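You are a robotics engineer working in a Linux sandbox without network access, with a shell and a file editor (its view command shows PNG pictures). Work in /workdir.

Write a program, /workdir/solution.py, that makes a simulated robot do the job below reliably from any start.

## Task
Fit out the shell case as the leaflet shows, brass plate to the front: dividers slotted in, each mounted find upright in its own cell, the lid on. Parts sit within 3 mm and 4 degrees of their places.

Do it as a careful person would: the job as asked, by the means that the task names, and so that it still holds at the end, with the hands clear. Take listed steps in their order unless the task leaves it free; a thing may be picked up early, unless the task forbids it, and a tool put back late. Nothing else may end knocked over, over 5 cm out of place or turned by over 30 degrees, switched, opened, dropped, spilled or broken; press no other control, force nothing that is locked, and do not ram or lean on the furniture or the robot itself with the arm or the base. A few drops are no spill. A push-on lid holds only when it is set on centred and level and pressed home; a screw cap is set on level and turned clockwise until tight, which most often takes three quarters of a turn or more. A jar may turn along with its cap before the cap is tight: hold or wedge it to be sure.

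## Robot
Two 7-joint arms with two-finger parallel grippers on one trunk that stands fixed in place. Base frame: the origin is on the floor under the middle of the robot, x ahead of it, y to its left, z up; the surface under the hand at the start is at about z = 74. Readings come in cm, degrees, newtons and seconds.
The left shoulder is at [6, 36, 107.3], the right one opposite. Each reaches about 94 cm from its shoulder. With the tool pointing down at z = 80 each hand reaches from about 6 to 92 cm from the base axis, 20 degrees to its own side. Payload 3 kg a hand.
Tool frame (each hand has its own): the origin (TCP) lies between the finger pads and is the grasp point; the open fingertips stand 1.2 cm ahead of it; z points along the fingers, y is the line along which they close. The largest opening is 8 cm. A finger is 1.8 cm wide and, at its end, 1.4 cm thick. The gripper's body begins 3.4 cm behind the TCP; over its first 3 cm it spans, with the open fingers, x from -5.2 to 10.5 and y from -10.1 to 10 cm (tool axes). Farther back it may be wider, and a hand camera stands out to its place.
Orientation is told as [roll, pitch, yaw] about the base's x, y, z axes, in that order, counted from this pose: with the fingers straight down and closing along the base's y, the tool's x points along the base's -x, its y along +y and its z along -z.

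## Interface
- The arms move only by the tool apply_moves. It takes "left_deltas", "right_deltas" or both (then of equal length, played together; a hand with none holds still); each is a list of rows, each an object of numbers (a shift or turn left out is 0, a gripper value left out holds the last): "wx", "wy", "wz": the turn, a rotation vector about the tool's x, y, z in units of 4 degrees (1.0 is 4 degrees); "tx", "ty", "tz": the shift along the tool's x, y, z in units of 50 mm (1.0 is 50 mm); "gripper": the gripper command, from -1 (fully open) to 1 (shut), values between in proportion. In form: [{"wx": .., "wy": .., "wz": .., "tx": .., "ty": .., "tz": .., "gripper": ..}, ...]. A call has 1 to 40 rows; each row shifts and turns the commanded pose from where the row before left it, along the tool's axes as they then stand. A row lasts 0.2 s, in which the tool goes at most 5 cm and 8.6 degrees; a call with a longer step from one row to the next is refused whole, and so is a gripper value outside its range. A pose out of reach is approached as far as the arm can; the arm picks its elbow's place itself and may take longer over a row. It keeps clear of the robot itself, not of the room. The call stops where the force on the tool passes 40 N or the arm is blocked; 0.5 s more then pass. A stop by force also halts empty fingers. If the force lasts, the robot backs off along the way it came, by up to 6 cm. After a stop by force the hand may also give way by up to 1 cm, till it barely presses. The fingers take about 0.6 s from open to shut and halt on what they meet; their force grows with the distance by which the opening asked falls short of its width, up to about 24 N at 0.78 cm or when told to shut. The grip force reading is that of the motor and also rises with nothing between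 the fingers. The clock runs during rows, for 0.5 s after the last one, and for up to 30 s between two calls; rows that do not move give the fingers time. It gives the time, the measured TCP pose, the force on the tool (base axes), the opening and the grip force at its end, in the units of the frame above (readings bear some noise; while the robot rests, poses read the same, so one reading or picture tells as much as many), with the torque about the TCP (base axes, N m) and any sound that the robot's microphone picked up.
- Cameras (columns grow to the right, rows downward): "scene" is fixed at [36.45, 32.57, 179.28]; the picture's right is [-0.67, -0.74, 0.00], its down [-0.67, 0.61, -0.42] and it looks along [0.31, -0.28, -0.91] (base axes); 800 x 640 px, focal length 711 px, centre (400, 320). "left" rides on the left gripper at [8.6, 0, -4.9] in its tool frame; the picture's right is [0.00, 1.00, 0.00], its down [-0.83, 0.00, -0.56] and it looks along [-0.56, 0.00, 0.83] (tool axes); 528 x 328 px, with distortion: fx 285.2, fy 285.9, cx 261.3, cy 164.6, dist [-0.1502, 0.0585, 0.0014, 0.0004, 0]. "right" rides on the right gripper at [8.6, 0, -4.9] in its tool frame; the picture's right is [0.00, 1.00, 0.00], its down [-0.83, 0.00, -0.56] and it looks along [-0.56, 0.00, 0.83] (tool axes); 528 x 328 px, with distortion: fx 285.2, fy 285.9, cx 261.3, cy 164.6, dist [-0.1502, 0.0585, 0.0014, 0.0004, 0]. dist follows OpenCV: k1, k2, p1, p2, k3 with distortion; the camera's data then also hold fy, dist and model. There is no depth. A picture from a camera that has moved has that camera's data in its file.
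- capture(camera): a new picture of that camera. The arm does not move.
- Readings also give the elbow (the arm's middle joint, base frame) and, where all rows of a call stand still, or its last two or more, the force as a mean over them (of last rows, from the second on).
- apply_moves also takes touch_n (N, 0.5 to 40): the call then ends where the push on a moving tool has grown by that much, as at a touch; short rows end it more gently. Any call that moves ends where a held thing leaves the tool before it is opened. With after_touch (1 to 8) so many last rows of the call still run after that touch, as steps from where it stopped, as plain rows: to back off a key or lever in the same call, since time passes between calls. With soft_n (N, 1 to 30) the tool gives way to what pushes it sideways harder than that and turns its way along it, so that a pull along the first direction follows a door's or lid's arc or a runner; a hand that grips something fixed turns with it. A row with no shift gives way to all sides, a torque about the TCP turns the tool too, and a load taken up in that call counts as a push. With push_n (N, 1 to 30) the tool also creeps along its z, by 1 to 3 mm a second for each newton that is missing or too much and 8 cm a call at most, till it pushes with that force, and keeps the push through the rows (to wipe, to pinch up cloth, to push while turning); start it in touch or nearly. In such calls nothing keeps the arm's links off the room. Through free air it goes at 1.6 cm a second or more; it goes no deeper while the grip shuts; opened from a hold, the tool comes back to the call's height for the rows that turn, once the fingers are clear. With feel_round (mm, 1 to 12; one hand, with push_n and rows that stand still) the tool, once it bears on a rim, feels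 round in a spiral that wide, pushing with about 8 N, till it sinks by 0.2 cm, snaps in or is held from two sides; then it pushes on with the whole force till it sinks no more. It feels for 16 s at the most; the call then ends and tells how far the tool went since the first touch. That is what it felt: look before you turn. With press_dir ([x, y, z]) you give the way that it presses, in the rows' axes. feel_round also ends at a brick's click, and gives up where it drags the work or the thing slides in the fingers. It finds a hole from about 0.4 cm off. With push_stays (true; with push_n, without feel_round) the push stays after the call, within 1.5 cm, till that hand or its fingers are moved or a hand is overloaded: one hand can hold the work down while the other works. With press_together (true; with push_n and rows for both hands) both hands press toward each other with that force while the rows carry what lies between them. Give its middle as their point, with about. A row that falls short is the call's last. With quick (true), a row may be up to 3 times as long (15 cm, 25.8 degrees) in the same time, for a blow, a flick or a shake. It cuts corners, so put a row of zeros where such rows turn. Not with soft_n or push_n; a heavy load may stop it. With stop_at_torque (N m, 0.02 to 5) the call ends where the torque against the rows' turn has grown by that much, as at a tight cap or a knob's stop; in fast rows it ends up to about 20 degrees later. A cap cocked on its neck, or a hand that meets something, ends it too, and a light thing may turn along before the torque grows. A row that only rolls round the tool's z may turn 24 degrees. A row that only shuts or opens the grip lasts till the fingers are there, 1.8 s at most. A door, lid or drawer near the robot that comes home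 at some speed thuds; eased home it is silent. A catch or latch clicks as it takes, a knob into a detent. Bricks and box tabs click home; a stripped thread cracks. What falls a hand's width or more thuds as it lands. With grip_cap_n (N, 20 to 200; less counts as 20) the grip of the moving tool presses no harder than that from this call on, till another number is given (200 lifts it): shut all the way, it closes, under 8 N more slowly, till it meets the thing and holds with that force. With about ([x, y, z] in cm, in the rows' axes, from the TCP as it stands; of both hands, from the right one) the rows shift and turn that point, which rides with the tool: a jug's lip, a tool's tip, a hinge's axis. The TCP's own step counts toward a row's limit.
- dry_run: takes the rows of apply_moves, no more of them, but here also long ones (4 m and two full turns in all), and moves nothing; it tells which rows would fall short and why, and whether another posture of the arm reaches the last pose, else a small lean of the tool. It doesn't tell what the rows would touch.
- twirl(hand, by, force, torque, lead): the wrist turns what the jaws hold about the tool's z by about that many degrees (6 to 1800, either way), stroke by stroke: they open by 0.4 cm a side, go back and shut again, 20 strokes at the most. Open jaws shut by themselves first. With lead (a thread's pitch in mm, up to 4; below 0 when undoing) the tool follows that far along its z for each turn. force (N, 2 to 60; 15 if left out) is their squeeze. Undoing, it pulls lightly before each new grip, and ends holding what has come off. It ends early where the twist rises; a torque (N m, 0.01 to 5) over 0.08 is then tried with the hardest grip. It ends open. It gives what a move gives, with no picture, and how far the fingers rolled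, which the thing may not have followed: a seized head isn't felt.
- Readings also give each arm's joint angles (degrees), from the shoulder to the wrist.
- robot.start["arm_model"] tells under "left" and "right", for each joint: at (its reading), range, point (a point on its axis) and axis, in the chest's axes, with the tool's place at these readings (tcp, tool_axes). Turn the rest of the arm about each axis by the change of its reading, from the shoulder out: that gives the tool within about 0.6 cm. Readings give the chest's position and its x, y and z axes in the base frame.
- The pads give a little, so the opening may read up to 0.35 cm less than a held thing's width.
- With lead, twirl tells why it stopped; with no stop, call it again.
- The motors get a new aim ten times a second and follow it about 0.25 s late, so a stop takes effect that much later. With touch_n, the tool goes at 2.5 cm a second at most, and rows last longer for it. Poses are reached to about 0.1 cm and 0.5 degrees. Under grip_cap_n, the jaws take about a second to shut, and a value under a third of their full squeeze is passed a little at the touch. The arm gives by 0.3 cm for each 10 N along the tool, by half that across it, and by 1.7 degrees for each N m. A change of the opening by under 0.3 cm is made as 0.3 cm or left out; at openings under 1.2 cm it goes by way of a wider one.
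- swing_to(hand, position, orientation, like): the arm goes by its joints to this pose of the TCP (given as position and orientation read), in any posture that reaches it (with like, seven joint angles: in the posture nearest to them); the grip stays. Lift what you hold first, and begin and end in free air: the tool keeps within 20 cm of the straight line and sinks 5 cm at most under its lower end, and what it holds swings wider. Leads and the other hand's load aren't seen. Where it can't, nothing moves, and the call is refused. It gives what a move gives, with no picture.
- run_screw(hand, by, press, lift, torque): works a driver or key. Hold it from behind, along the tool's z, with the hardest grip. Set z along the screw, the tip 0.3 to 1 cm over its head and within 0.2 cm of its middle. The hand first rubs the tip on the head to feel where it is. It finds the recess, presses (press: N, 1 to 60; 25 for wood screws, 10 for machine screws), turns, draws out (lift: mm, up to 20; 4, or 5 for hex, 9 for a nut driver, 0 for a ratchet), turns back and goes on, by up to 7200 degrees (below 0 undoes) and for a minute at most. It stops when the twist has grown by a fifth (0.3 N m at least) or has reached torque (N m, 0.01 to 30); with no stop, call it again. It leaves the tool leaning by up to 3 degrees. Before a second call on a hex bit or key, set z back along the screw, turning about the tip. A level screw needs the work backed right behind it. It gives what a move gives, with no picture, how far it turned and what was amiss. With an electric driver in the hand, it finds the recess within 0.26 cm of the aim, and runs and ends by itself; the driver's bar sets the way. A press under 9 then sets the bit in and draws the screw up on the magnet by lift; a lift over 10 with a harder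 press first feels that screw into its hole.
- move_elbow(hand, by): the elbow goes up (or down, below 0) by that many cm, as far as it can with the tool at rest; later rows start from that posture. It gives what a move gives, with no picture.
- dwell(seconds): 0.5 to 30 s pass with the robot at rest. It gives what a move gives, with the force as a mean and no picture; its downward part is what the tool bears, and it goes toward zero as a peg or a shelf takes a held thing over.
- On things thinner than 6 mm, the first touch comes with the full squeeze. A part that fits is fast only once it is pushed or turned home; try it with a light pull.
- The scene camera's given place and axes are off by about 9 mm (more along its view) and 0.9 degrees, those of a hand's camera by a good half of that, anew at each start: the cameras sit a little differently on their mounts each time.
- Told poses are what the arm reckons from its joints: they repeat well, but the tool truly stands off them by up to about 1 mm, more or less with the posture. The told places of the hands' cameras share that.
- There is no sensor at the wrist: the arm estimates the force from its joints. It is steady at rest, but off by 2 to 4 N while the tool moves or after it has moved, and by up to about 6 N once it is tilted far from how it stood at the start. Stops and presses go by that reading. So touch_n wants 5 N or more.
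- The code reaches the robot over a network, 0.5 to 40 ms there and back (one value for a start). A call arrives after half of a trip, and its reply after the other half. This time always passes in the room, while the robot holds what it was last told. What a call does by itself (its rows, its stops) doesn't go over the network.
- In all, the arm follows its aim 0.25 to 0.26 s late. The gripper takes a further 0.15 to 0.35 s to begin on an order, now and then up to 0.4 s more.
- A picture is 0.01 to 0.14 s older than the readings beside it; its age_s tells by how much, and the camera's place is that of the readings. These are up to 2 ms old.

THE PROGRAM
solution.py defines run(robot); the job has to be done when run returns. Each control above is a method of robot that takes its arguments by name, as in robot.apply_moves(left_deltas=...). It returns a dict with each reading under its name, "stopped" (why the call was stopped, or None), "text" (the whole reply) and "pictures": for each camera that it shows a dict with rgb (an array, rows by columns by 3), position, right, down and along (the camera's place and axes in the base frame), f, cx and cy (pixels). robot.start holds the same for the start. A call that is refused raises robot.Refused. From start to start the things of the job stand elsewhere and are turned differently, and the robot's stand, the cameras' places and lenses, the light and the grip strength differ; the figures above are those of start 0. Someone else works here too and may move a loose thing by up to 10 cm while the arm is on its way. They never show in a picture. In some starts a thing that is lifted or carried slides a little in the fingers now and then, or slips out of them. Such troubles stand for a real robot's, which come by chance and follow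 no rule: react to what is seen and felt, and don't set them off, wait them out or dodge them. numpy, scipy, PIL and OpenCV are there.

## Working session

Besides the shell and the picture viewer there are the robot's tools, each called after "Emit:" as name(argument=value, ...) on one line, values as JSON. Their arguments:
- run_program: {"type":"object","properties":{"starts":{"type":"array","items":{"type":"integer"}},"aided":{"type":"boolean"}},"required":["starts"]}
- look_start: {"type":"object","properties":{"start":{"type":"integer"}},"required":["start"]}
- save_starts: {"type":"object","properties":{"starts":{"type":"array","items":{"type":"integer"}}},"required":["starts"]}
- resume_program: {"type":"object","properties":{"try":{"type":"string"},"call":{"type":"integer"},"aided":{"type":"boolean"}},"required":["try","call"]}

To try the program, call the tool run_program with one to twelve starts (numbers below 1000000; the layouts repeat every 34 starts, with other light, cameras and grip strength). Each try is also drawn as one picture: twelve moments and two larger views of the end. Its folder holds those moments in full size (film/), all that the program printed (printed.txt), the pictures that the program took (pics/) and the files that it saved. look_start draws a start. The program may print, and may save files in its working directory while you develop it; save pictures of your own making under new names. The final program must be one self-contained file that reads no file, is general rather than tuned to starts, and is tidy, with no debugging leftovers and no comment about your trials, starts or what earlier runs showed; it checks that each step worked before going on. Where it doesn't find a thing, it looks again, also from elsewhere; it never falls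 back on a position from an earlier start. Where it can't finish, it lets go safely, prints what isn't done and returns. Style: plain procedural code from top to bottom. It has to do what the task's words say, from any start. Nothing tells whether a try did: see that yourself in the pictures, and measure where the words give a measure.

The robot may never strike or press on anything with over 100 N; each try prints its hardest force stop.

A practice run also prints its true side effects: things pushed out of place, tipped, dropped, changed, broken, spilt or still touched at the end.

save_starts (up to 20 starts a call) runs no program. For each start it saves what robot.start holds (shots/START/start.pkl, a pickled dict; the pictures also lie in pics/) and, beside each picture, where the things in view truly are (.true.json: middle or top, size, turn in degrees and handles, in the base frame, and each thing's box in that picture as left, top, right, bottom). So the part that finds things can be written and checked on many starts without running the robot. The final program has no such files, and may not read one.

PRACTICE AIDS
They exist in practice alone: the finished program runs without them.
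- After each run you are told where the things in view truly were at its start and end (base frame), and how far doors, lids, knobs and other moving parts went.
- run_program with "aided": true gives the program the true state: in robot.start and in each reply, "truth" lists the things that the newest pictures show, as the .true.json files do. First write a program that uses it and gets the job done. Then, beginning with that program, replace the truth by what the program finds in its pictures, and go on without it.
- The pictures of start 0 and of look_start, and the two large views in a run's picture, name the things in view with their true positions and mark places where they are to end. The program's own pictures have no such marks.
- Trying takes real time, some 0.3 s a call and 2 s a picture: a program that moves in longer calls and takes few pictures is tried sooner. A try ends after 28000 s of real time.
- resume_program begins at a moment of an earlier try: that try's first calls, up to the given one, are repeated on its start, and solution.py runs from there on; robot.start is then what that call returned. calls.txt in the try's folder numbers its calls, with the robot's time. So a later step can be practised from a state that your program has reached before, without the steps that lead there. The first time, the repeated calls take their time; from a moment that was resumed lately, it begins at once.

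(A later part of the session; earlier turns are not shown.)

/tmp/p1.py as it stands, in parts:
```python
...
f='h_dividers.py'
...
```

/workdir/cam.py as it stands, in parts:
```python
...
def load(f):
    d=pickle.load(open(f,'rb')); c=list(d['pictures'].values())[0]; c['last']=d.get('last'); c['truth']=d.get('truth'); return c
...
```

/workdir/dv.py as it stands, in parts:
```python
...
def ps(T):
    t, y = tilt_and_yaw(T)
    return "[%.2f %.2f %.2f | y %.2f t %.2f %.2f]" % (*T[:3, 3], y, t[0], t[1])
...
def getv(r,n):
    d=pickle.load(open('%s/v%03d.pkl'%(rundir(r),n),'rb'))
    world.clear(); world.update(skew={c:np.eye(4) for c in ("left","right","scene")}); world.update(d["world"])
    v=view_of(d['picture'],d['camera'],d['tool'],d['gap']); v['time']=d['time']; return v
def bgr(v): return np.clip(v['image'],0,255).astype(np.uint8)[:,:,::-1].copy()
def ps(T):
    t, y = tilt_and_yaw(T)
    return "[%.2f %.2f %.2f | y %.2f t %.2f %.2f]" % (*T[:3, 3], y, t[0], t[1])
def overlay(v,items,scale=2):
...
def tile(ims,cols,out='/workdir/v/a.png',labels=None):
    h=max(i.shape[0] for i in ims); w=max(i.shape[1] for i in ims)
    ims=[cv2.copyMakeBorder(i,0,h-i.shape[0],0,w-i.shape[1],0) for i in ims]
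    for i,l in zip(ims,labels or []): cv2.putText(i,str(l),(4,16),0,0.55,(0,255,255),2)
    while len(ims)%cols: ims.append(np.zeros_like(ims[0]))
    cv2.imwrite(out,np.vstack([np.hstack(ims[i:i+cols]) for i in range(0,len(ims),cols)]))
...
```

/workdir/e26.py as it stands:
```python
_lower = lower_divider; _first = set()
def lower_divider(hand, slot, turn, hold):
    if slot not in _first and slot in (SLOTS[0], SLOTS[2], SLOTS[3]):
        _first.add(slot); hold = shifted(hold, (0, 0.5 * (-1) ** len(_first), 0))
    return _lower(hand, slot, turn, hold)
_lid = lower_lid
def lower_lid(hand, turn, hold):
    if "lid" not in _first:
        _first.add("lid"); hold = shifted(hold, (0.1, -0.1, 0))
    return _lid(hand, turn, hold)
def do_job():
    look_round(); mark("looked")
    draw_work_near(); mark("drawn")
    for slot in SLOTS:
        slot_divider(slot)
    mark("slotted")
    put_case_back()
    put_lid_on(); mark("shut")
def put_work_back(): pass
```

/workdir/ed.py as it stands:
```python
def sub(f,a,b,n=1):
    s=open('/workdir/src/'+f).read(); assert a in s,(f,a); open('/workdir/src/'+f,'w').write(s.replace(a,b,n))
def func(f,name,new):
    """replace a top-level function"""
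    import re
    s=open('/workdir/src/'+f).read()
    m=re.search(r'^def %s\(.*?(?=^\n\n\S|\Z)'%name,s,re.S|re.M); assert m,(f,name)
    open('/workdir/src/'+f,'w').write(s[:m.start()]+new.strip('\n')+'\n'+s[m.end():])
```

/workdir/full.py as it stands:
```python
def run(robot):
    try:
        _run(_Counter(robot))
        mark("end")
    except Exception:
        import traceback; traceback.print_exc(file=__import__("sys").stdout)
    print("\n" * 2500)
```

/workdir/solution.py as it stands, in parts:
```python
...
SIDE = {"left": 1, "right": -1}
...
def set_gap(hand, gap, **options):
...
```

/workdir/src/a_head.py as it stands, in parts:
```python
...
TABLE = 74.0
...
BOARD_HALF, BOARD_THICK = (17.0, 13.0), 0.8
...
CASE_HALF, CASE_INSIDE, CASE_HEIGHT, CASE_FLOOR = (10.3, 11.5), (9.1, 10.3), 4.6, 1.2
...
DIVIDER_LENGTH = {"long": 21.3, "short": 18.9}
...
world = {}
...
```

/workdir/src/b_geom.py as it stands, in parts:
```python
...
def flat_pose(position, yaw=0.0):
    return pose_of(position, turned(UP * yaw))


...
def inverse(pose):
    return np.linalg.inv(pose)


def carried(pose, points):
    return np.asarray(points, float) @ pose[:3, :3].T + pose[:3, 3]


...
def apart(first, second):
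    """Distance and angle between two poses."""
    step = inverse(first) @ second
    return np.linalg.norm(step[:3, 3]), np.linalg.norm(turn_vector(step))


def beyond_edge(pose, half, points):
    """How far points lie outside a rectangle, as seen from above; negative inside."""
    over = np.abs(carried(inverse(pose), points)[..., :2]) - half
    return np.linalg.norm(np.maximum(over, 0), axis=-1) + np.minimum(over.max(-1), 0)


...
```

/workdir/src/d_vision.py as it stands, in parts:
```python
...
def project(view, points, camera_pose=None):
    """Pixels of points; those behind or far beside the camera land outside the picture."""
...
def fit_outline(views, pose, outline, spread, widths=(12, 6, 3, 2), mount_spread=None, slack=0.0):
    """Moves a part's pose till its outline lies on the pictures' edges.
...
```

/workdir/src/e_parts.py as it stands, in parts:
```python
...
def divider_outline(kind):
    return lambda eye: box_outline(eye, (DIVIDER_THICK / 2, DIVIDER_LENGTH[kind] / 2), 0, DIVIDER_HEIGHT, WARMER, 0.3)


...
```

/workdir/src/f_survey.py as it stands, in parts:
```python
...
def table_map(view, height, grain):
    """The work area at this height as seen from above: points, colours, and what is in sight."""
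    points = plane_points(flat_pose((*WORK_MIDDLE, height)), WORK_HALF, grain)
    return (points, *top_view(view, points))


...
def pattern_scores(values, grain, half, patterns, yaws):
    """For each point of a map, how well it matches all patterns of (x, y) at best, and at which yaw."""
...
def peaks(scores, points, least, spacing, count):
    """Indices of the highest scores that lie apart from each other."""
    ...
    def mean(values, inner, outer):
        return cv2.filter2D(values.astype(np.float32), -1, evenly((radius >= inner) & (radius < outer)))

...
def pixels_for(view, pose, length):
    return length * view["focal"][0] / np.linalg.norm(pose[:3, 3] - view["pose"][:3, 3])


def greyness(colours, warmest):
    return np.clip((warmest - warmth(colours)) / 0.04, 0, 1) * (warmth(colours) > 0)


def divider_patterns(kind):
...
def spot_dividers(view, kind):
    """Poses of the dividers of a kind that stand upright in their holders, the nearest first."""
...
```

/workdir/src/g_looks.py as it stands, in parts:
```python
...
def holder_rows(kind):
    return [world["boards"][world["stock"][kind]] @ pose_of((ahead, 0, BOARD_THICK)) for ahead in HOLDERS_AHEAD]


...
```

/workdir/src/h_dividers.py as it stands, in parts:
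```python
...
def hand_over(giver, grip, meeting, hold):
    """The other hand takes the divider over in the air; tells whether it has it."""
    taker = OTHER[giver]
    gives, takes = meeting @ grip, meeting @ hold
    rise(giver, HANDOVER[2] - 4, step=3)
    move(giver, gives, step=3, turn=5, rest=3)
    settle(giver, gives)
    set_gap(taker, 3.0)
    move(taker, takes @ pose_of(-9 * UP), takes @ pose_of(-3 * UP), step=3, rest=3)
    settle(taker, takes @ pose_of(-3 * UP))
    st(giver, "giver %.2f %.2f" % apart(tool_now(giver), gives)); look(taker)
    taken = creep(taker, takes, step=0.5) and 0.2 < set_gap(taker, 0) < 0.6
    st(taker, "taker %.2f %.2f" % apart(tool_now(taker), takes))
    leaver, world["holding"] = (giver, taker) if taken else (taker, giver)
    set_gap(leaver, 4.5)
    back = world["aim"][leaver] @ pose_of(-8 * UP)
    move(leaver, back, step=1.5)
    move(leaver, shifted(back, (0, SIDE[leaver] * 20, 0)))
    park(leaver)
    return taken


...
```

```bash
cd /workdir && grep -n "def spot_dividers" -A32 src/*.py | cut -d- -f3- ; python3 - <<'EOF'
from dv import *
ims=[bgr(getv('runs/049_start49',n)) for n in (36,37,38)]+[bgr(getv('runs/049_start41',n)) for n in (40,42,43)]
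tile(ims,3,labels=['49/36','49/37','49/38','41/40','41/42','41/43'])
EOF
```

```text
src/f_survey.py:126:def spot_dividers(view, kind):
    """Poses of the dividers of a kind that stand upright in their holders, the nearest first."""
    points, colours, seen = table_map(view, TABLE + 2.4, 0.25)
    grey = np.where(seen, greyness(colours, 0.125) - 0.5, 0)
    matches = {each: pattern_scores(grey, 0.25, 14, divider_patterns(each), np.arange(-90, 90, 2.0))
               for each in DIVIDER_LENGTH}
    scores, yaws = matches[kind]
    best = np.max([match[0] for match in matches.values()], 0)
    tried, found = [], []
    for index in peaks(best, points, 0.75, 3.5, 14):
        pose = flat_pose((*points[index][:2], TABLE + BOARD_THICK), yaws[index])
        if any(abs((inverse(other) @ pose)[0, 3]) < 2.5 and apart(other, pose)[0] < 15 for other in tried):
            continue
        tried.append(pose)
        width = pixels_for(view, pose, 1.2)
        pose, share, _ = fit_outline([view], pose, divider_outline(kind), (0, 0, 2, 1, 1, 0), (width, width / 2, 3, 2))
        if scores[index] == best[index] and share > 0.6 and beyond_edge(world["case"], CASE_HALF, pose[:3, 3]) > 0:
            found.append(pose)
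    return sorted(found, key=lambda pose: pose[0, 3])


def grey_view(view, grey_boxes, screens):
    """The view bright where it shows a divider's grey, and blind to the boxes round other grey things."""
    red, green, blue = np.moveaxis(tints(cv2.GaussianBlur(view["image"], (0, 0), 0.7)), -1, 0)
    grey = np.min([(0.1 - red + blue) / 0.02, (red - blue) / 0.02, (0.028 - green + (red + blue) / 2) / 0.008], 0)
    mask = open_pixels(view).copy()
    for pose, half in grey_boxes:
        pixels = project(view, carried(pose, np.array(list(product((-1, 1), repeat=3))) * np.add(half, 0.12)))
        cv2.fillConvexPoly(mask, cv2.convexHull(pixels.round().astype(np.int32)), 0)
    return dict(view, image=np.dstack([50 + 50 * np.clip(grey, -1, 1)] * 3), open=mask, screens=screens)


def grey_votes(views, points):
```

View /workdir/v/a.png

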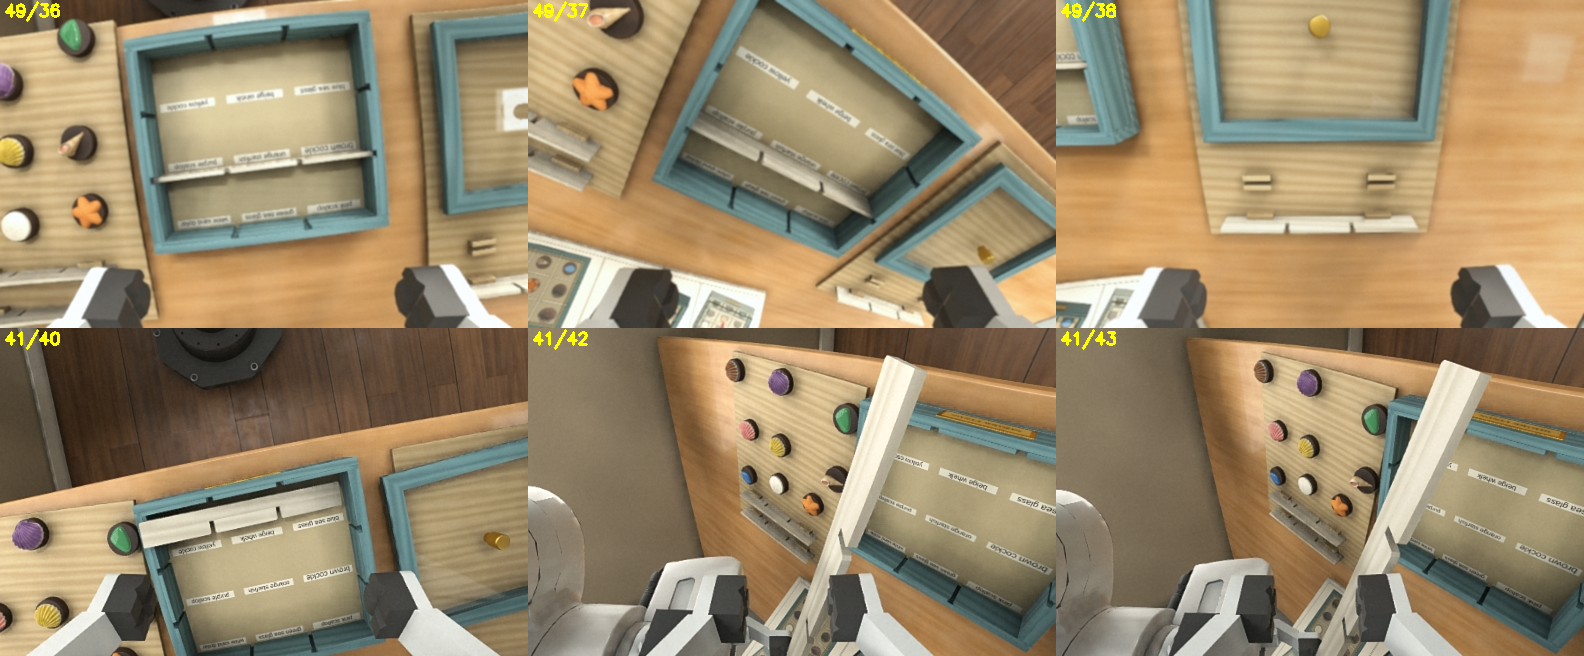

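```bash
cd /workdir && grep -n "def greyness" -A10 src/*.py | cut -d- -f3-; grep -n "def divider_patterns" -A14 src/*.py | cut -d- -f3-;  grep -n "def divider_outline" -A22 src/*.py | cut -d- -f3-; python3 - <<'EOF'
from dv import *
for n in (38,39,40):
    view=getv('runs/049_start49',n); kind='long'
    points, colours, seen = table_map(view, TABLE + 2.4, 0.25)
    grey = np.where(seen, greyness(colours, 0.125) - 0.5, 0)
    matches = {each: pattern_scores(grey, 0.25, 14, divider_patterns(each), np.arange(-90, 90, 2.0)) for each in DIVIDER_LENGTH}
    scores, yaws = matches[kind]
    best = np.max([match[0] for match in matches.values()], 0)
    print(n, world['loose'], best.max())
    for index in peaks(best, points, 0.6, 3.5, 14):
        pose = flat_pose((*points[index][:2], TABLE + BOARD_THICK), yaws[index])
        width = pixels_for(view, pose, 1.2)
        p, share, _ = fit_outline([view], pose, divider_outline(kind), (0, 0, 2, 1, 1, 0), (width, width / 2, 3, 2))
        print('  ',ps(pose), best[index], scores[index], matches['short'][0][index], ps(p), share)
EOF
```

```text
src/f_survey.py:113:def greyness(colours, warmest):
    return np.clip((warmest - warmth(colours)) / 0.04, 0, 1) * (warmth(colours) > 0)


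def divider_patterns(kind):
    def patterns(x, y):
        beyond = np.abs(y) - DIVIDER_LENGTH[kind] / 2
        line, ends = (np.abs(x) < 0.35) & (beyond < 0), (np.abs(x) < 0.35) & (np.abs(beyond - 1.2) < 0.9)
        return [evenly(line) - 0.7 * evenly((beyond < 0) & (np.abs(x - side) < 0.3)) - 0.3 * evenly(ends)
                for side in (-2.4, 2.4)]
    return patterns
src/f_survey.py:117:def divider_patterns(kind):
    def patterns(x, y):
        beyond = np.abs(y) - DIVIDER_LENGTH[kind] / 2
        line, ends = (np.abs(x) < 0.35) & (beyond < 0), (np.abs(x) < 0.35) & (np.abs(beyond - 1.2) < 0.9)
        return [evenly(line) - 0.7 * evenly((beyond < 0) & (np.abs(x - side) < 0.3)) - 0.3 * evenly(ends)
                for side in (-2.4, 2.4)]
    return patterns


def spot_dividers(view, kind):
    """Poses of the dividers of a kind that stand upright in their holders, the nearest first."""
    points, colours, seen = table_map(view, TABLE + 2.4, 0.25)
    grey = np.where(seen, greyness(colours, 0.125) - 0.5, 0)
    matches = {each: pattern_scores(grey, 0.25, 14, divider_patterns(each), np.arange(-90, 90, 2.0))
               for each in DIVIDER_LENGTH}
src/e_parts.py:97:def divider_outline(kind):
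    return lambda eye: box_outline(eye, (DIVIDER_THICK / 2, DIVIDER_LENGTH[kind] / 2), 0, DIVIDER_HEIGHT, WARMER, 0.3)


def end_outline(kind, colour):
    """A divider's -y end and the top edges that lead to it, as seen from straight above."""
    across, along, _ = np.eye(3)
    end = -DIVIDER_LENGTH[kind] / 2
    edges = [straight_edge((0, end, 0), across, 0.12, -along, colour, 0.015)]
    edges += [straight_edge((side * DIVIDER_THICK / 2, end + 3, DIVIDER_HEIGHT), along, 2.8, side * across, colour, 0.12)
              for side in (-1, 1)]
    return lambda eye: np.vstack(edges)


def mount_outline(eye):
    """The silhouette of a find's dark mount."""
    angles = np.radians(np.arange(0, 360, 7.5))
    outward = np.stack([np.cos(angles), np.sin(angles), 0 * angles], 1)
    facing = outward @ eye - MOUNT_RADIUS
    rim = (MOUNT_RADIUS - 0.02) * outward + np.where(facing > 0, 0, MOUNT_HEIGHT)[:, None] * UP
    return edge(rim, np.cross(UP, outward), outward, BRIGHTER)


38 {'long': [], 'short': []} 1.0
   [84.75 44.50 74.80 | y 2.00 t 0.00 0.00] 1.0 1.0 0.8297027349472046 [85.15 44.65 74.80 | y 0.31 t 0.00 0.00] 0.5
   [84.50 41.00 74.80 | y 4.00 t 0.00 0.00] 0.8455770611763 0.6971879601478577 0.8455770611763 [85.17 41.01 74.80 | y 0.42 t 0.00 0.00] 0.42948717948717946
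   [84.75 48.00 74.80 | y -6.00 t 0.00 0.00] 0.839564859867096 0.7103705406188965 0.839564859867096 [85.14 47.98 74.80 | y 0.17 t 0.00 0.00] 0.42948717948717946
   [85.00 51.50 74.80 | y -6.00 t 0.00 0.00] 0.6516929268836975 0.6447479724884033 0.6516929268836975 [85.07 50.19 74.80 | y -1.28 t 0.00 0.00] 0.4551282051282051
   [84.75 37.50 74.80 | y 6.00 t 0.00 0.00] 0.6054729223251343 0.6054729223251343 0.6053346991539001 [85.20 37.40 74.80 | y 0.43 t 0.00 0.00] 0.3717948717948718
39 {'long': [], 'short': []} 0.8806061744689941
   [85.00 47.00 74.80 | y -2.00 t 0.00 0.00] 0.8806061744689941 0.772458553314209 0.8806061744689941 [85.01 46.82 74.80 | y -0.54 t 0.00 0.00] 0.7194244604316546
   [85.00 50.50 74.80 | y -6.00 t 0.00 0.00] 0.725450873374939 0.725450873374939 0.6906926035881042 [85.03 50.19 74.80 | y -0.99 t 0.00 0.00] 0.4935897435897436
   [84.50 43.50 74.80 | y 0.00 t 0.00 0.00] 0.6538235545158386 0.6538235545158386 0.609333336353302 [85.00 44.78 74.80 | y -0.45 t 0.00 0.00] 0.8346456692913385
40 {'long': [], 'short': []} 0.9937566518783569
   [85.00 44.75 74.80 | y 2.00 t 0.00 0.00] 0.9937566518783569 0.9937566518783569 0.8634644746780396 [85.06 44.62 74.80 | y 0.26 t 0.00 0.00] 0.5897435897435898
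   [84.75 48.25 74.80 | y -4.00 t 0.00 0.00] 0.8896389007568359 0.7496095895767212 0.8896389007568359 [85.05 48.25 74.80 | y 0.29 t 0.00 0.00] 0.4166666666666667
   [84.75 40.75 74.80 | y 4.00 t 0.00 0.00] 0.8299912810325623 0.6827623844146729 0.8299912810325623 [85.08 41.01 74.80 | y 0.08 t 0.00 0.00] 0.44871794871794873
   [85.00 51.75 74.80 | y -6.00 t 0.00 0.00] 0.6307722330093384 0.6287826895713806 0.6307722330093384 [85.02 52.15 74.80 | y 0.48 t 0.00 0.00] 0.3782051282051282
```

```bash
cd /workdir && grep -n "def find_edges" -A42 src/d_vision.py | cut -d- -f2-; grep -n "WARMER" src/*.py | head -3; grep -n "def box_outline" -A18 src/e_parts.py | cut -d- -f2-; python3 - <<'EOF'
from dv import *
ims=[]
for n,p in ((38,(85.15,44.65)),(40,(85.06,44.62))):
    view=getv('runs/049_start49',n); kind='long'
    pose=flat_pose((*p,74.8),0.3)
    im=overlay(view,[(pose,divider_outline(kind))],5)
    c=project(view,carried(pose,np.array([[0,0,1.3]])))[0]*5
    x,y=int(c[0]),int(c[1]); ims.append(im[max(y-150,0):y+150,max(x-650,0):x+650])
    print(view['eye'] if 'eye' in view else view.keys())
tile(ims,1)
EOF
```

```text
113:def find_edges(view, pose, outline, width):
    """Seeks each outline sample in the picture, across its edge and within width pixels."""
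    edges = outline(carried(inverse(pose), view["pose"][:3, 3]))
    edges = edges[~hidden(carried(pose, edges[:, :3]), view["pose"][:3, 3], view.get("screens", []))]
    points = edges[:, :3]
    pixels, ahead, outside = (project(view, carried(pose, points + 0.02 * v)) for v in (0, edges[:, 3:6], edges[:, 6:9]))
    along = unit(ahead - pixels)
    normals = along[:, ::-1] * (-1, 1)
    normals *= np.where(((outside - pixels) * normals).sum(1) < 0, -1, 1)[:, None]
    keep = in_sight(view, pixels)
    edges, pixels, along, normals = edges[keep], pixels[keep], along[keep], normals[keep]
    if not keep.any():
        return {"points": points[:0], "pixels": pixels, "normals": normals, "found": keep[:0]}
    steps = np.arange(-width - 2, width + 2.01, 0.25)
    line = pixels[:, None] + steps[:, None] * normals[:, None]
    colours = sum(sample(view["image"], line + k * along[:, None]) for k in (-1.5, -0.5, 0.5, 1.5)) / 4
    slopes = 4 * ndimage.gaussian_filter1d(np.dstack([colours, 400 * warmth(colours)]), 3, axis=1, order=1)
    weights = edges[:, None, 9:]
    rise = np.where(weights.any(-1), (slopes * weights).sum(-1), 0.6 * np.linalg.norm(slopes, axis=-1)) * in_sight(view, line)
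    peak = (rise[:, 8:-8] >= rise[:, 7:-9]) & (rise[:, 8:-8] > rise[:, 9:-7])
    best = (rise[:, 8:-8] * peak * (1 - 0.5 * (steps[8:-8] / width) ** 2)).argmax(1) + 8
    rows = np.arange(len(best))
    before, top, after = (rise[rows, best + k] for k in (-1, 0, 1))
    offset = steps[best] + 0.125 * np.clip((before - after) / np.minimum(before - 2 * top + after, -1e-6), -2, 2)
    return {"points": edges[:, :3], "pixels": pixels + offset[:, None] * normals, "normals": normals,
            "found": (top > 2.5) & peak[rows, best - 8]}


def fit_outline(views, pose, outline, spread, widths=(12, 6, 3, 2), mount_spread=None, slack=0.0):
    """Moves a part's pose till its outline lies on the pictures' edges.

    spread tells how far each of the six freedoms may be off. With mount_spread the camera's
    place on its hand is fitted too. Gives the pose, the share of the outline in sight that was
    matched, and how uncertain each freedom remains.
    """
    camera = views[0]["camera"]
    spread = np.r_[spread, np.zeros(6) if mount_spread is None else mount_spread]
    free = np.flatnonzero(spread)
    values = np.zeros(12)

    def misses(values):
        moved = nudged(pose, values[:6])
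        return np.concatenate([
src/e_parts.py:8:WARMER = (0.0, 0.0, 0.0, 1.0)
src/e_parts.py:94:    return box_outline(eye, BOARD_HALF, 0, BOARD_THICK, WARMER, 0.8)
src/e_parts.py:98:    return lambda eye: box_outline(eye, (DIVIDER_THICK / 2, DIVIDER_LENGTH[kind] / 2), 0, DIVIDER_HEIGHT, WARMER, 0.3)
22:def box_outline(eye, half, bottom, top, colour, spacing=0.4):
    """The silhouette of an upright box as seen from the eye."""
    edges = []
    for k, outward, along in walls():
        facing = eye @ outward > half[k]
        edges.append(straight_edge(outward * half[k] + UP * (bottom if facing else top), along,
                                   max(half[1 - k] - 0.4, 0.4 * half[1 - k]), outward, colour, spacing))
        for side in (-1, 1):
            if facing and side * eye @ along < half[1 - k]:
                corner = outward * half[k] + side * along * half[1 - k] + UP * (top + bottom) / 2
                edges.append(straight_edge(corner, UP, 0.35 * (top - bottom), side * along, colour, 0.3))
    return np.vstack(edges)


def slab_outline(eye, half):
    """The silhouette of a bright box round the origin, from whichever side it is seen."""
    edges = []
    for k, first, second in product(range(3), (-1, 1), (-1, 1)):
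        along, one, other = np.roll(np.eye(3), -k, 0) * np.array([[1], [first], [second]])
dict_keys(['camera', 'told', 'pose', 'image', 'focal', 'centre', 'dist', 'tool', 'gap', 'time', 'open'])
dict_keys(['camera', 'told', 'pose', 'image', 'focal', 'centre', 'dist', 'tool', 'gap', 'time', 'open'])
```

View /workdir/v/a.png

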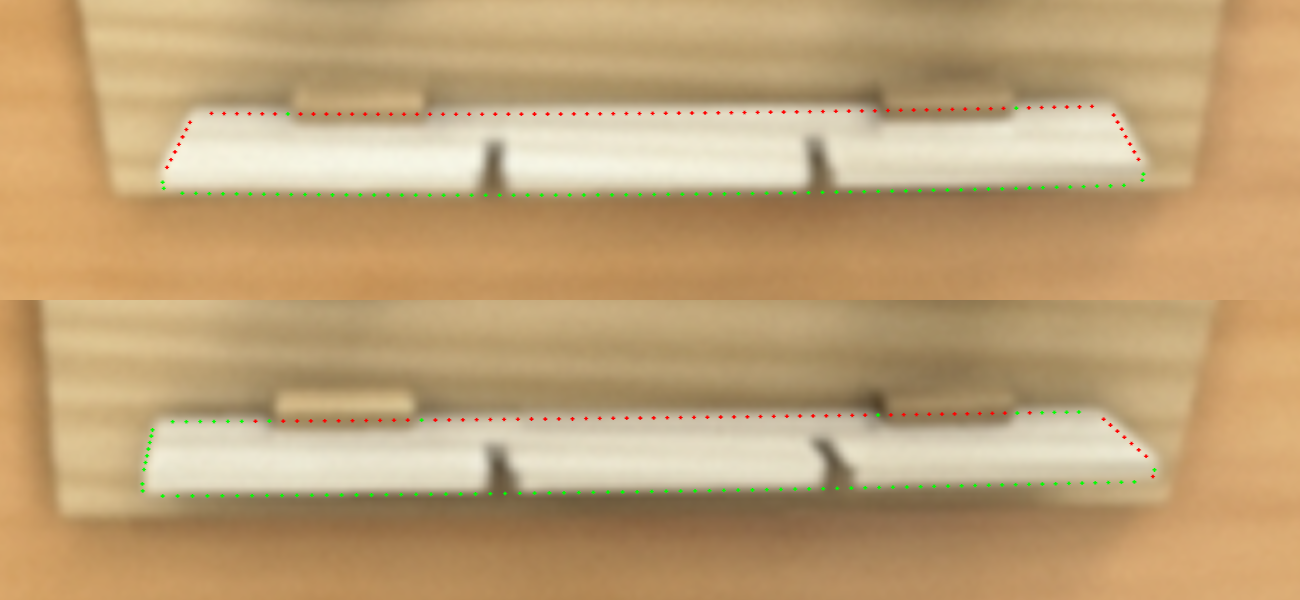

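```bash
cd /workdir && sed -n 142,185p src/d_vision.py; grep -n "spot_dividers" src/*.py; grep -n "def holder_rows" -A5 src/*.py; nproc; cat > t_sd.py <<'EOF'
from dv import *
import multiprocessing as mp, os
def cands(view, kind):
    points, colours, seen = table_map(view, TABLE + 2.4, 0.25)
    grey = np.where(seen, greyness(colours, 0.125) - 0.5, 0)
    matches = {each: pattern_scores(grey, 0.25, 14, divider_patterns(each), np.arange(-90, 90, 2.0)) for each in DIVIDER_LENGTH}
    scores, yaws = matches[kind]
    best = np.max([match[0] for match in matches.values()], 0)
    tried, found = [], []
    for index in peaks(best, points, 0.75, 3.5, 14):
        pose = flat_pose((*points[index][:2], TABLE + BOARD_THICK), yaws[index])
        if any(abs((inverse(other) @ pose)[0, 3]) < 2.5 and apart(other, pose)[0] < 15 for other in tried): continue
        tried.append(pose)
        width = pixels_for(view, pose, 1.2)
        p, share, _ = fit_outline([view], pose, divider_outline(kind), (0, 0, 2, 1, 1, 0), (width, width / 2, 3, 2))
        p2, share2, _ = fit_outline([view], pose, divider_outline(kind), (0, 0, 2, 1, 1, 0), (width, width / 2, 3, 2), slack=0.15)
        if scores[index] == best[index] and beyond_edge(world["case"], CASE_HALF, p[:3, 3]) > 0:
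            d=min(np.hypot(*(r-p)[:2,3]) for r in holder_rows(kind)); d2=min(np.hypot(*(r-p2)[:2,3]) for r in holder_rows(kind))
            found.append((best[index],share,share2,d,d2))
    return found
def job(a):
    r,n=a
    try:
        v=getv(r,n)
        if v['camera']=='scene' or len(world['boards'])<2 or v['pose'][2,3]<95: return []
        kind=[k for k in DIVIDER_LENGTH if world['stock'][k]==v['camera']][0]
        if len(world['slotted'])==4: return []
        return [(r,n)+c for c in cands(v,kind)]
    except Exception as e: return []
if __name__=='__main__':
    jobs=[(r,int(f[1:4])) for r in sorted(glob.glob('runs/04[279]_*')) for f in sorted(os.listdir(r)) if f[0]=='v' and f.endswith('pkl') and 10<int(f[1:4])<70]
    R=sum(mp.Pool().map(job,jobs,4),[])
    pickle.dump(R,open('/tmp/sd.pkl','wb'))
    A=np.array([x[2:] for x in R]); good=A[:,3]<0.8
    print(len(A),good.sum())
    print('good share pct',np.percentile(A[good,1],[0,2,5,10,50]),'slack',np.percentile(A[good,2],[0,2,5,10,50]),'score',np.percentile(A[good,0],[0,2,5,10,50]), 'd',A[good,3].mean(),A[good,4].mean())
    for x in R:
        if (x[5]>=0.8 and (x[3]>0.4 or x[4]>0.55)) or (x[5]<0.8 and x[3]<0.65): print(x[0][5:],x[1],np.array(x[2:]))
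EOF
time python3 t_sd.py
```

```text
    """Moves a part's pose till its outline lies on the pictures' edges.

    spread tells how far each of the six freedoms may be off. With mount_spread the camera's
    place on its hand is fitted too. Gives the pose, the share of the outline in sight that was
    matched, and how uncertain each freedom remains.
    """
    camera = views[0]["camera"]
    spread = np.r_[spread, np.zeros(6) if mount_spread is None else mount_spread]
    free = np.flatnonzero(spread)
    values = np.zeros(12)

    def misses(values):
        moved = nudged(pose, values[:6])
        return np.concatenate([
            ((project(view, carried(moved, seen["points"]), nudged(view["told"], mount + values[6:]))
              - seen["pixels"]) * seen["normals"]).sum(1) for view, seen in zip(views, sought)])

    mount = world["mount"][camera]
    for width in widths:
        for view in views:
            view["pose"] = nudged(view["told"], mount + values[6:])
        sought = [find_edges(view, nudged(pose, values[:6]), outline, width) for view in views]
        found = np.concatenate([seen["found"] for seen in sought])
        if found.sum() < 8:
            return pose, 0.0, spread[:6]
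        miss = misses(values)
        slopes = np.stack([(misses(values + 0.01 * np.eye(12)[k]) - miss) / 0.01 for k in free], 1)
        change = np.zeros(len(free))
        for scale in np.geomspace(width, max(0.5, width / 6), 8):
            weight = found / (1 + ((miss + slopes @ change) / scale) ** 2) ** 2
            normal = slopes.T @ (weight[:, None] * slopes) + np.diag(spread[free] ** -2)
            change = -np.linalg.solve(normal, slopes.T @ (weight * miss) + values[free] / spread[free] ** 2)
        values[free] += change
    world["mount"][camera] = mount + values[6:]
    doubt = np.zeros(12)
    doubt[free] = np.sqrt(np.diag(np.linalg.inv(normal)))
    return nudged(pose, values[:6]), np.mean(found & (np.abs(misses(values)) < max(1.2, slack))), doubt[:6]
src/f_survey.py:126:def spot_dividers(view, kind):
src/g_looks.py:167:            pair = [pose for pose in spot_dividers(view, kind) if SIDE[hand] * (pose - world["case"])[1, 3] > 0]
src/h_dividers.py:61:        return next((pose for pose in spot_dividers(view, kind)
src/g_looks.py:193:def holder_rows(kind):
src/g_looks.py-194-    return [world["boards"][world["stock"][kind]] @ pose_of((ahead, 0, BOARD_THICK)) for ahead in HOLDERS_AHEAD]
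src/g_looks.py-195-
src/g_looks.py-196-
src/g_looks.py-197-def standing_dividers(but):
src/g_looks.py-198-    """Boxes round the dividers in the case and in their holders, but for the next one of the kind named."""
2
417 328
good share pct [0.5  0.56 0.63 0.71 0.88] slack [0.5  0.56 0.63 0.71 0.88] score [0.78 0.92 0.95 0.97 1.  ] d 0.17797208176539378 0.17797208176539378
042_start13 53 [1.   0.56 0.56 0.28 0.28]
042_start13 55 [0.99 0.59 0.59 0.25 0.25]
042_start13 56 [0.99 0.59 0.59 0.34 0.34]
042_start5 60 [ 0.9   0.43  0.43 41.86 41.86]
042_start5 61 [ 0.84  0.43  0.43 40.5  40.5 ]
042_start6 30 [1.   0.58 0.58 0.22 0.22]
042_start6 44 [1.   0.64 0.64 0.14 0.14]
042_start9 26 [1.   0.64 0.64 0.44 0.44]
042_start9 32 [1.   0.59 0.59 0.32 0.32]
047_start40 27 [0.96 0.52 0.52 7.87 7.87]
047_start40 29 [0.97 0.49 0.49 7.9  7.9 ]
047_start40 37 [1.   0.65 0.65 0.24 0.24]
047_start40 40 [1.   0.84 0.84 3.98 3.98]
047_start40 42 [0.99 0.86 0.86 4.06 4.06]
047_start40 64 [0.99 0.74 0.74 1.93 1.93]
047_start40 65 [0.8  0.52 0.52 1.89 1.89]
047_start40 66 [1.   0.89 0.89 1.99 1.99]
047_start40 67 [0.98 0.79 0.79 1.95 1.95]
047_start40 68 [0.97 0.41 0.41 1.83 1.83]
047_start40 69 [0.92 0.49 0.49 1.76 1.76]
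047_start41 25 [0.97 0.47 0.47 6.   6.  ]
047_start41 26 [0.94 0.49 0.49 5.54 5.54]
047_start41 27 [0.95 0.53 0.53 6.36 6.36]
047_start41 28 [0.96 0.47 0.47 5.58 5.58]
047_start41 29 [0.97 0.47 0.47 5.51 5.51]
047_start41 30 [0.97 0.49 0.49 5.85 5.85]
047_start41 31 [0.97 0.46 0.46 5.57 5.57]
047_start41 32 [0.97 0.46 0.46 5.57 5.57]
047_start41 33 [0.97 0.5  0.5  5.87 5.87]
047_start41 34 [0.97 0.47 0.47 5.71 5.71]
047_start41 42 [0.97 0.48 0.48 5.63 5.63]
047_start41 43 [0.97 0.46 0.46 5.6  5.6 ]
047_start41 44 [0.97 0.48 0.48 5.85 5.85]
047_start41 45 [0.97 0.49 0.49 3.35 3.35]
047_start41 46 [0.89 0.51 0.51 3.45 3.45]
047_start41 47 [0.99 0.48 0.48 3.37 3.37]
047_start41 49 [0.99 0.51 0.51 3.04 3.04]
047_start41 51 [0.95 0.48 0.48 3.37 3.37]
047_start44 28 [0.98 0.6  0.6  5.88 5.88]
047_start44 29 [0.98 0.62 0.62 5.98 5.98]
047_start44 30 [0.95 0.61 0.61 5.87 5.87]
047_start44 36 [ 0.82  0.84  0.84 57.94 57.94]
047_start44 40 [1.   0.53 0.53 0.3  0.3 ]
047_start44 41 [0.88 0.59 0.59 0.86 0.86]
047_start44 42 [0.99 0.5  0.5  0.33 0.33]
047_start44 45 [0.86 0.51 0.51 2.96 2.96]
047_start44 47 [0.96 0.49 0.49 0.92 0.92]
047_start44 51 [0.96 0.47 0.47 1.15 1.15]
047_start44 69 [0.98 0.56 0.56 0.62 0.62]
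047_start45 32 [0.84 0.4  0.4  9.31 9.31]
047_start45 41 [ 0.85  0.83  0.83 56.05 56.05]
047_start45 46 [0.88 0.48 0.48 8.29 8.29]
047_start45 58 [0.78 0.95 0.95 7.36 7.36]
047_start45 59 [0.89 0.99 0.99 7.41 7.41]
047_start45 60 [0.81 1.   1.   7.36 7.36]
047_start46 41 [0.98 0.52 0.52 7.26 7.26]
047_start46 42 [0.91 0.76 0.76 7.75 7.75]
047_start46 43 [0.97 0.52 0.52 7.16 7.16]
047_start46 65 [0.98 0.51 0.51 1.85 1.85]
047_start46 66 [0.77 0.56 0.56 1.66 1.66]
047_start46 67 [0.97 0.52 0.52 1.78 1.78]
047_start46 68 [0.96 0.52 0.52 1.7  1.7 ]
047_start46 69 [0.87 0.48 0.48 1.68 1.68]
047_start49 24 [1.   0.6  0.6  0.29 0.29]
047_start49 24 [0.99 0.63 0.63 0.23 0.23]
047_start49 27 [0.99 0.58 0.58 1.36 1.36]
047_start49 28 [0.96 0.46 0.46 2.68 2.68]
047_start49 28 [0.92 0.53 0.53 0.35 0.35]
047_start49 29 [1.   0.65 0.65 1.24 1.24]
047_start49 29 [1.   0.64 0.64 0.29 0.29]
047_start49 30 [1.   0.53 0.53 0.29 0.29]
047_start49 30 [0.99 0.53 0.53 1.2  1.2 ]
047_start49 31 [1.   0.53 0.53 1.41 1.41]
047_start49 32 [1.   0.51 0.51 1.02 1.02]
047_start49 32 [1.   0.63 0.63 0.23 0.23]
047_start49 40 [0.99 0.56 0.56 1.37 1.37]
047_start49 41 [0.99 0.47 0.47 1.17 1.17]
047_start49 42 [0.99 0.51 0.51 1.29 1.29]
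047_start49 43 [0.95 0.5  0.5  2.54 2.54]
047_start49 44 [0.99 0.51 0.51 1.47 1.47]
047_start49 45 [1.   0.48 0.48 1.21 1.21]
047_start49 46 [0.99 0.49 0.49 1.37 1.37]
047_start49 47 [0.97 0.47 0.47 3.28 3.28]
047_start49 48 [0.96 0.51 0.51 3.59 3.59]
047_start49 49 [0.96 0.47 0.47 2.29 2.29]
047_start49 50 [0.96 0.49 0.49 3.9  3.9 ]
047_start49 51 [0.97 0.49 0.49 6.67 6.67]
047_start49 57 [0.96 0.49 0.49 6.85 6.85]
047_start49 58 [0.97 0.46 0.46 6.83 6.83]
047_start49 69 [0.88 0.89 0.89 7.74 7.74]
049_start45 40 [ 0.9   0.48  0.48 40.02 40.02]
049_start45 51 [ 0.81  0.88  0.88 41.14 41.14]
049_start46 48 [ 0.92  0.85  0.85 59.96 59.96]
049_start46 54 [1.   0.63 0.63 0.4  0.4 ]
049_start49 23 [1.   0.64 0.64 0.27 0.27]
049_start49 23 [0.99 0.6  0.6  0.23 0.23]
049_start49 35 [ 0.95  0.78  0.78 59.72 59.72]
049_start49 38 [1.  0.5 0.5 0.4 0.4]
049_start49 40 [0.99 0.59 0.59 0.32 0.32]
049_start49 41 [1.   0.53 0.53 0.36 0.36]
049_start49 48 [ 0.87  0.42  0.42 19.29 19.29]
real	8m58.182s
user	17m39.189s
sys	0m2.956s
```

```bash
cd /workdir && sed -n 150,192p src/g_looks.py && cat > t_sd2.py <<'EOF'
from t_sd import *
import t_sd
R=pickle.load(open('/tmp/sd.pkl','rb'))
sel=sorted({(x[0],x[1]) for x in R if (x[5]<0.8 and x[3]<0.66) or (x[5]>15)})
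_f=fit_outline
def fo(*a,**k):
    if 'slack' in k: k['slack']=2.2
    return _f(*a,**k)
t_sd.fit_outline=fo
for s in sel:
    for x in job(s): print(x[0][5:],x[1],np.array(x[2:6]))
EOF
time python3 t_sd2.py
```

```text
def note_finds(view):
    """Notes the loose finds that a view shows, and gives them."""
    seen = {name: pose for name, pose in spot_finds(view).items() if name not in world["placed"]}
    world["finds"].update(seen)
    return seen


def survey(hand):
    """Notes the board on the hand's side of the case, and the loose finds that show round it."""
    def board_in(view):
        note_finds(view)
        world["lid"] = lid_in(view, world["lid"])
        known = [world["boards"][hand]] if hand in world["boards"] else []
        guesses = [nudged(pose, (0, 0, 0, -back, 0, 0)) for pose in known for back in range(4)]
        for kind in DIVIDER_LENGTH:
            pair = [pose for pose in spot_dividers(view, kind) if SIDE[hand] * (pose - world["case"])[1, 3] > 0]
            if len(pair) == 2 and world["stock"].setdefault(kind, hand) == hand and not world["taken"][kind]:
                guesses = [at_height(nudged(pair[0], (0, 0, 0, -HOLDERS_AHEAD[0], 0, 0)), TABLE)]
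        fits = [fit_outline([view], guess, board_outline, (0, 0, 0.3, 0.3, 0.3, 0), (8, 4, 2)) for guess in guesses]
        pose, share, _ = max(fits, key=lambda fit: fit[1], default=(None, 0, None))
        if fits: print("   board", view["n"], ps(guesses[0]), ps(pose), [float(round(fit[1], 2)) for fit in fits])
        return pose if share > 0.3 else None

    middle = world["boards"][hand][:3, 3] if hand in world["boards"] else beside_case(hand)
    world["boards"][hand] = seek(f"the {hand} board", hand, middle + (-4, 0, 0), board_in, 40)


def hand_points(gap):
    """Points on the outside of the fingers, the gripper's body and its camera, in tool axes."""
    finger = [(x, side * (gap / 2 + y), z) for side in (-1, 1) for x in (-0.9, 0, 0.9)
              for y, z in ((0, 1.2), (0.7, 1.2), (1.4, 1.2), (1.4, -0.6), (1.95, -1.5), (2.5, -2.4))]
    body = [(x, y, -3.4) for x in (-2, 2) for y in range(-10, 11, 2)]
    return np.array(finger + body + [(x, y, -4.6) for x in (-5.2, 7.2, 9, 11) for y in (-2.2, 0, 2.2)])


def frame_boxes(pose, width, height):
    """The four bars of a frame of the case's size, as boxes."""
    return [(pose @ pose_of(outward * (CASE_HALF[k] - width / 2) + UP * height / 2),
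             np.abs(outward) * width / 2 + along * CASE_HALF[1 - k] + UP * height / 2) for k, outward, along in walls()]


042_start13 53 [1.   0.56 0.97 0.28]
042_start13 55 [0.99 0.59 1.   0.25]
042_start13 56 [0.99 0.59 0.92 0.34]
042_start5 30 [0.99 0.65 1.   0.17]
042_start5 60 [ 0.9   0.43  0.43 41.86]
042_start5 61 [ 0.84  0.43  0.43 40.5 ]
042_start6 30 [1.   0.58 0.99 0.22]
042_start6 44 [1.   0.64 0.94 0.14]
042_start7 40 [1.   0.65 0.95 0.26]
042_start9 26 [1.   0.64 0.99 0.44]
042_start9 26 [1.   0.84 0.97 0.51]
042_start9 32 [1.   0.59 0.99 0.32]
047_start40 37 [1.   0.65 1.   0.24]
047_start44 36 [ 0.82  0.84  0.89 57.94]
047_start44 40 [1.   0.53 0.81 0.3 ]
047_start44 42 [0.99 0.5  0.73 0.33]
047_start44 69 [0.99 0.95 0.99 0.13]
047_start44 69 [0.98 0.56 0.93 0.62]
047_start45 41 [ 0.85  0.83  0.87 56.05]
047_start49 24 [1.   0.6  0.9  0.29]
047_start49 24 [0.99 0.63 1.   0.23]
047_start49 28 [0.96 0.46 0.48 2.68]
047_start49 28 [0.92 0.53 0.99 0.35]
047_start49 29 [1.   0.65 0.67 1.24]
047_start49 29 [1.   0.64 0.88 0.29]
047_start49 30 [1.   0.53 1.   0.29]
047_start49 30 [0.99 0.53 0.59 1.2 ]
047_start49 32 [1.   0.51 0.58 1.02]
047_start49 32 [1.   0.63 1.   0.23]
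049_start45 37 [ 0.98  0.26  0.35 41.62]
049_start45 40 [ 0.9   0.48  0.5  40.02]
049_start45 51 [ 0.81  0.88  0.92 41.14]
049_start45 55 [ 0.96  0.24  0.31 39.37]
049_start45 56 [ 0.8   0.29  0.34 52.74]
049_start46 44 [ 0.86  0.18  0.26 37.79]
049_start46 48 [ 0.92  0.85  0.94 59.96]
049_start46 54 [1.   0.63 0.94 0.4 ]
049_start49 23 [1.   0.64 0.89 0.27]
049_start49 23 [0.99 0.6  1.   0.23]
049_start49 35 [ 0.95  0.78  0.89 59.72]
049_start49 38 [1.  0.5 1.  0.4]
049_start49 40 [0.99 0.59 1.   0.32]
049_start49 41 [1.   0.53 1.   0.36]
049_start49 48 [ 0.87  0.42  0.44 19.29]
real	1m17.635s
user	1m17.334s
sys	0m0.424s
```

```bash
cd /workdir && cat > /tmp/p2.py <<'EOF'
from ed import *
sub('f_survey.py','''def spot_dividers(view, kind):
    """Poses of the dividers of a kind that stand upright in their holders, the nearest first."""''','''def spot_dividers(view, kind, hand):
    """Poses of the dividers of a kind that stand upright on a hand's side of the case, the nearest first."""''')
sub('f_survey.py','''        pose, share, _ = fit_outline([view], pose, divider_outline(kind), (0, 0, 2, 1, 1, 0), (width, width / 2, 3, 2))
        if scores[index] == best[index] and share > 0.6 and beyond_edge(world["case"], CASE_HALF, pose[:3, 3]) > 0:
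''','''        pose, share, _ = fit_outline([view], pose, divider_outline(kind), (0, 0, 2, 1, 1, 0), (width, width / 2, 3, 2), slack=2.2)
        if scores[index] == best[index] and share > 0.65 and SIDE[hand] * (pose - world["case"])[1, 3] > CASE_HALF[1]:
''')
sub('g_looks.py','''[pose for pose in spot_dividers(view, kind) if SIDE[hand] * (pose - world["case"])[1, 3] > 0]''','spot_dividers(view, kind, hand)')
sub('h_dividers.py','spot_dividers(view, kind)','spot_dividers(view, kind, hand)')
sub('h_dividers.py','set_gap(taker, 3.0)','set_gap(taker, 7.5)')
EOF
PYTHONPATH=. python3 /tmp/p2.py && ./mk.sh e26.py full.py && grep -c "slack=2.2" solution.py && grep -n "0.25, -0.25, 0.5" solution.py
```

```text
1
1382:    for along in (0, 0, 0.25, -0.25, 0.5, -0.5):
```

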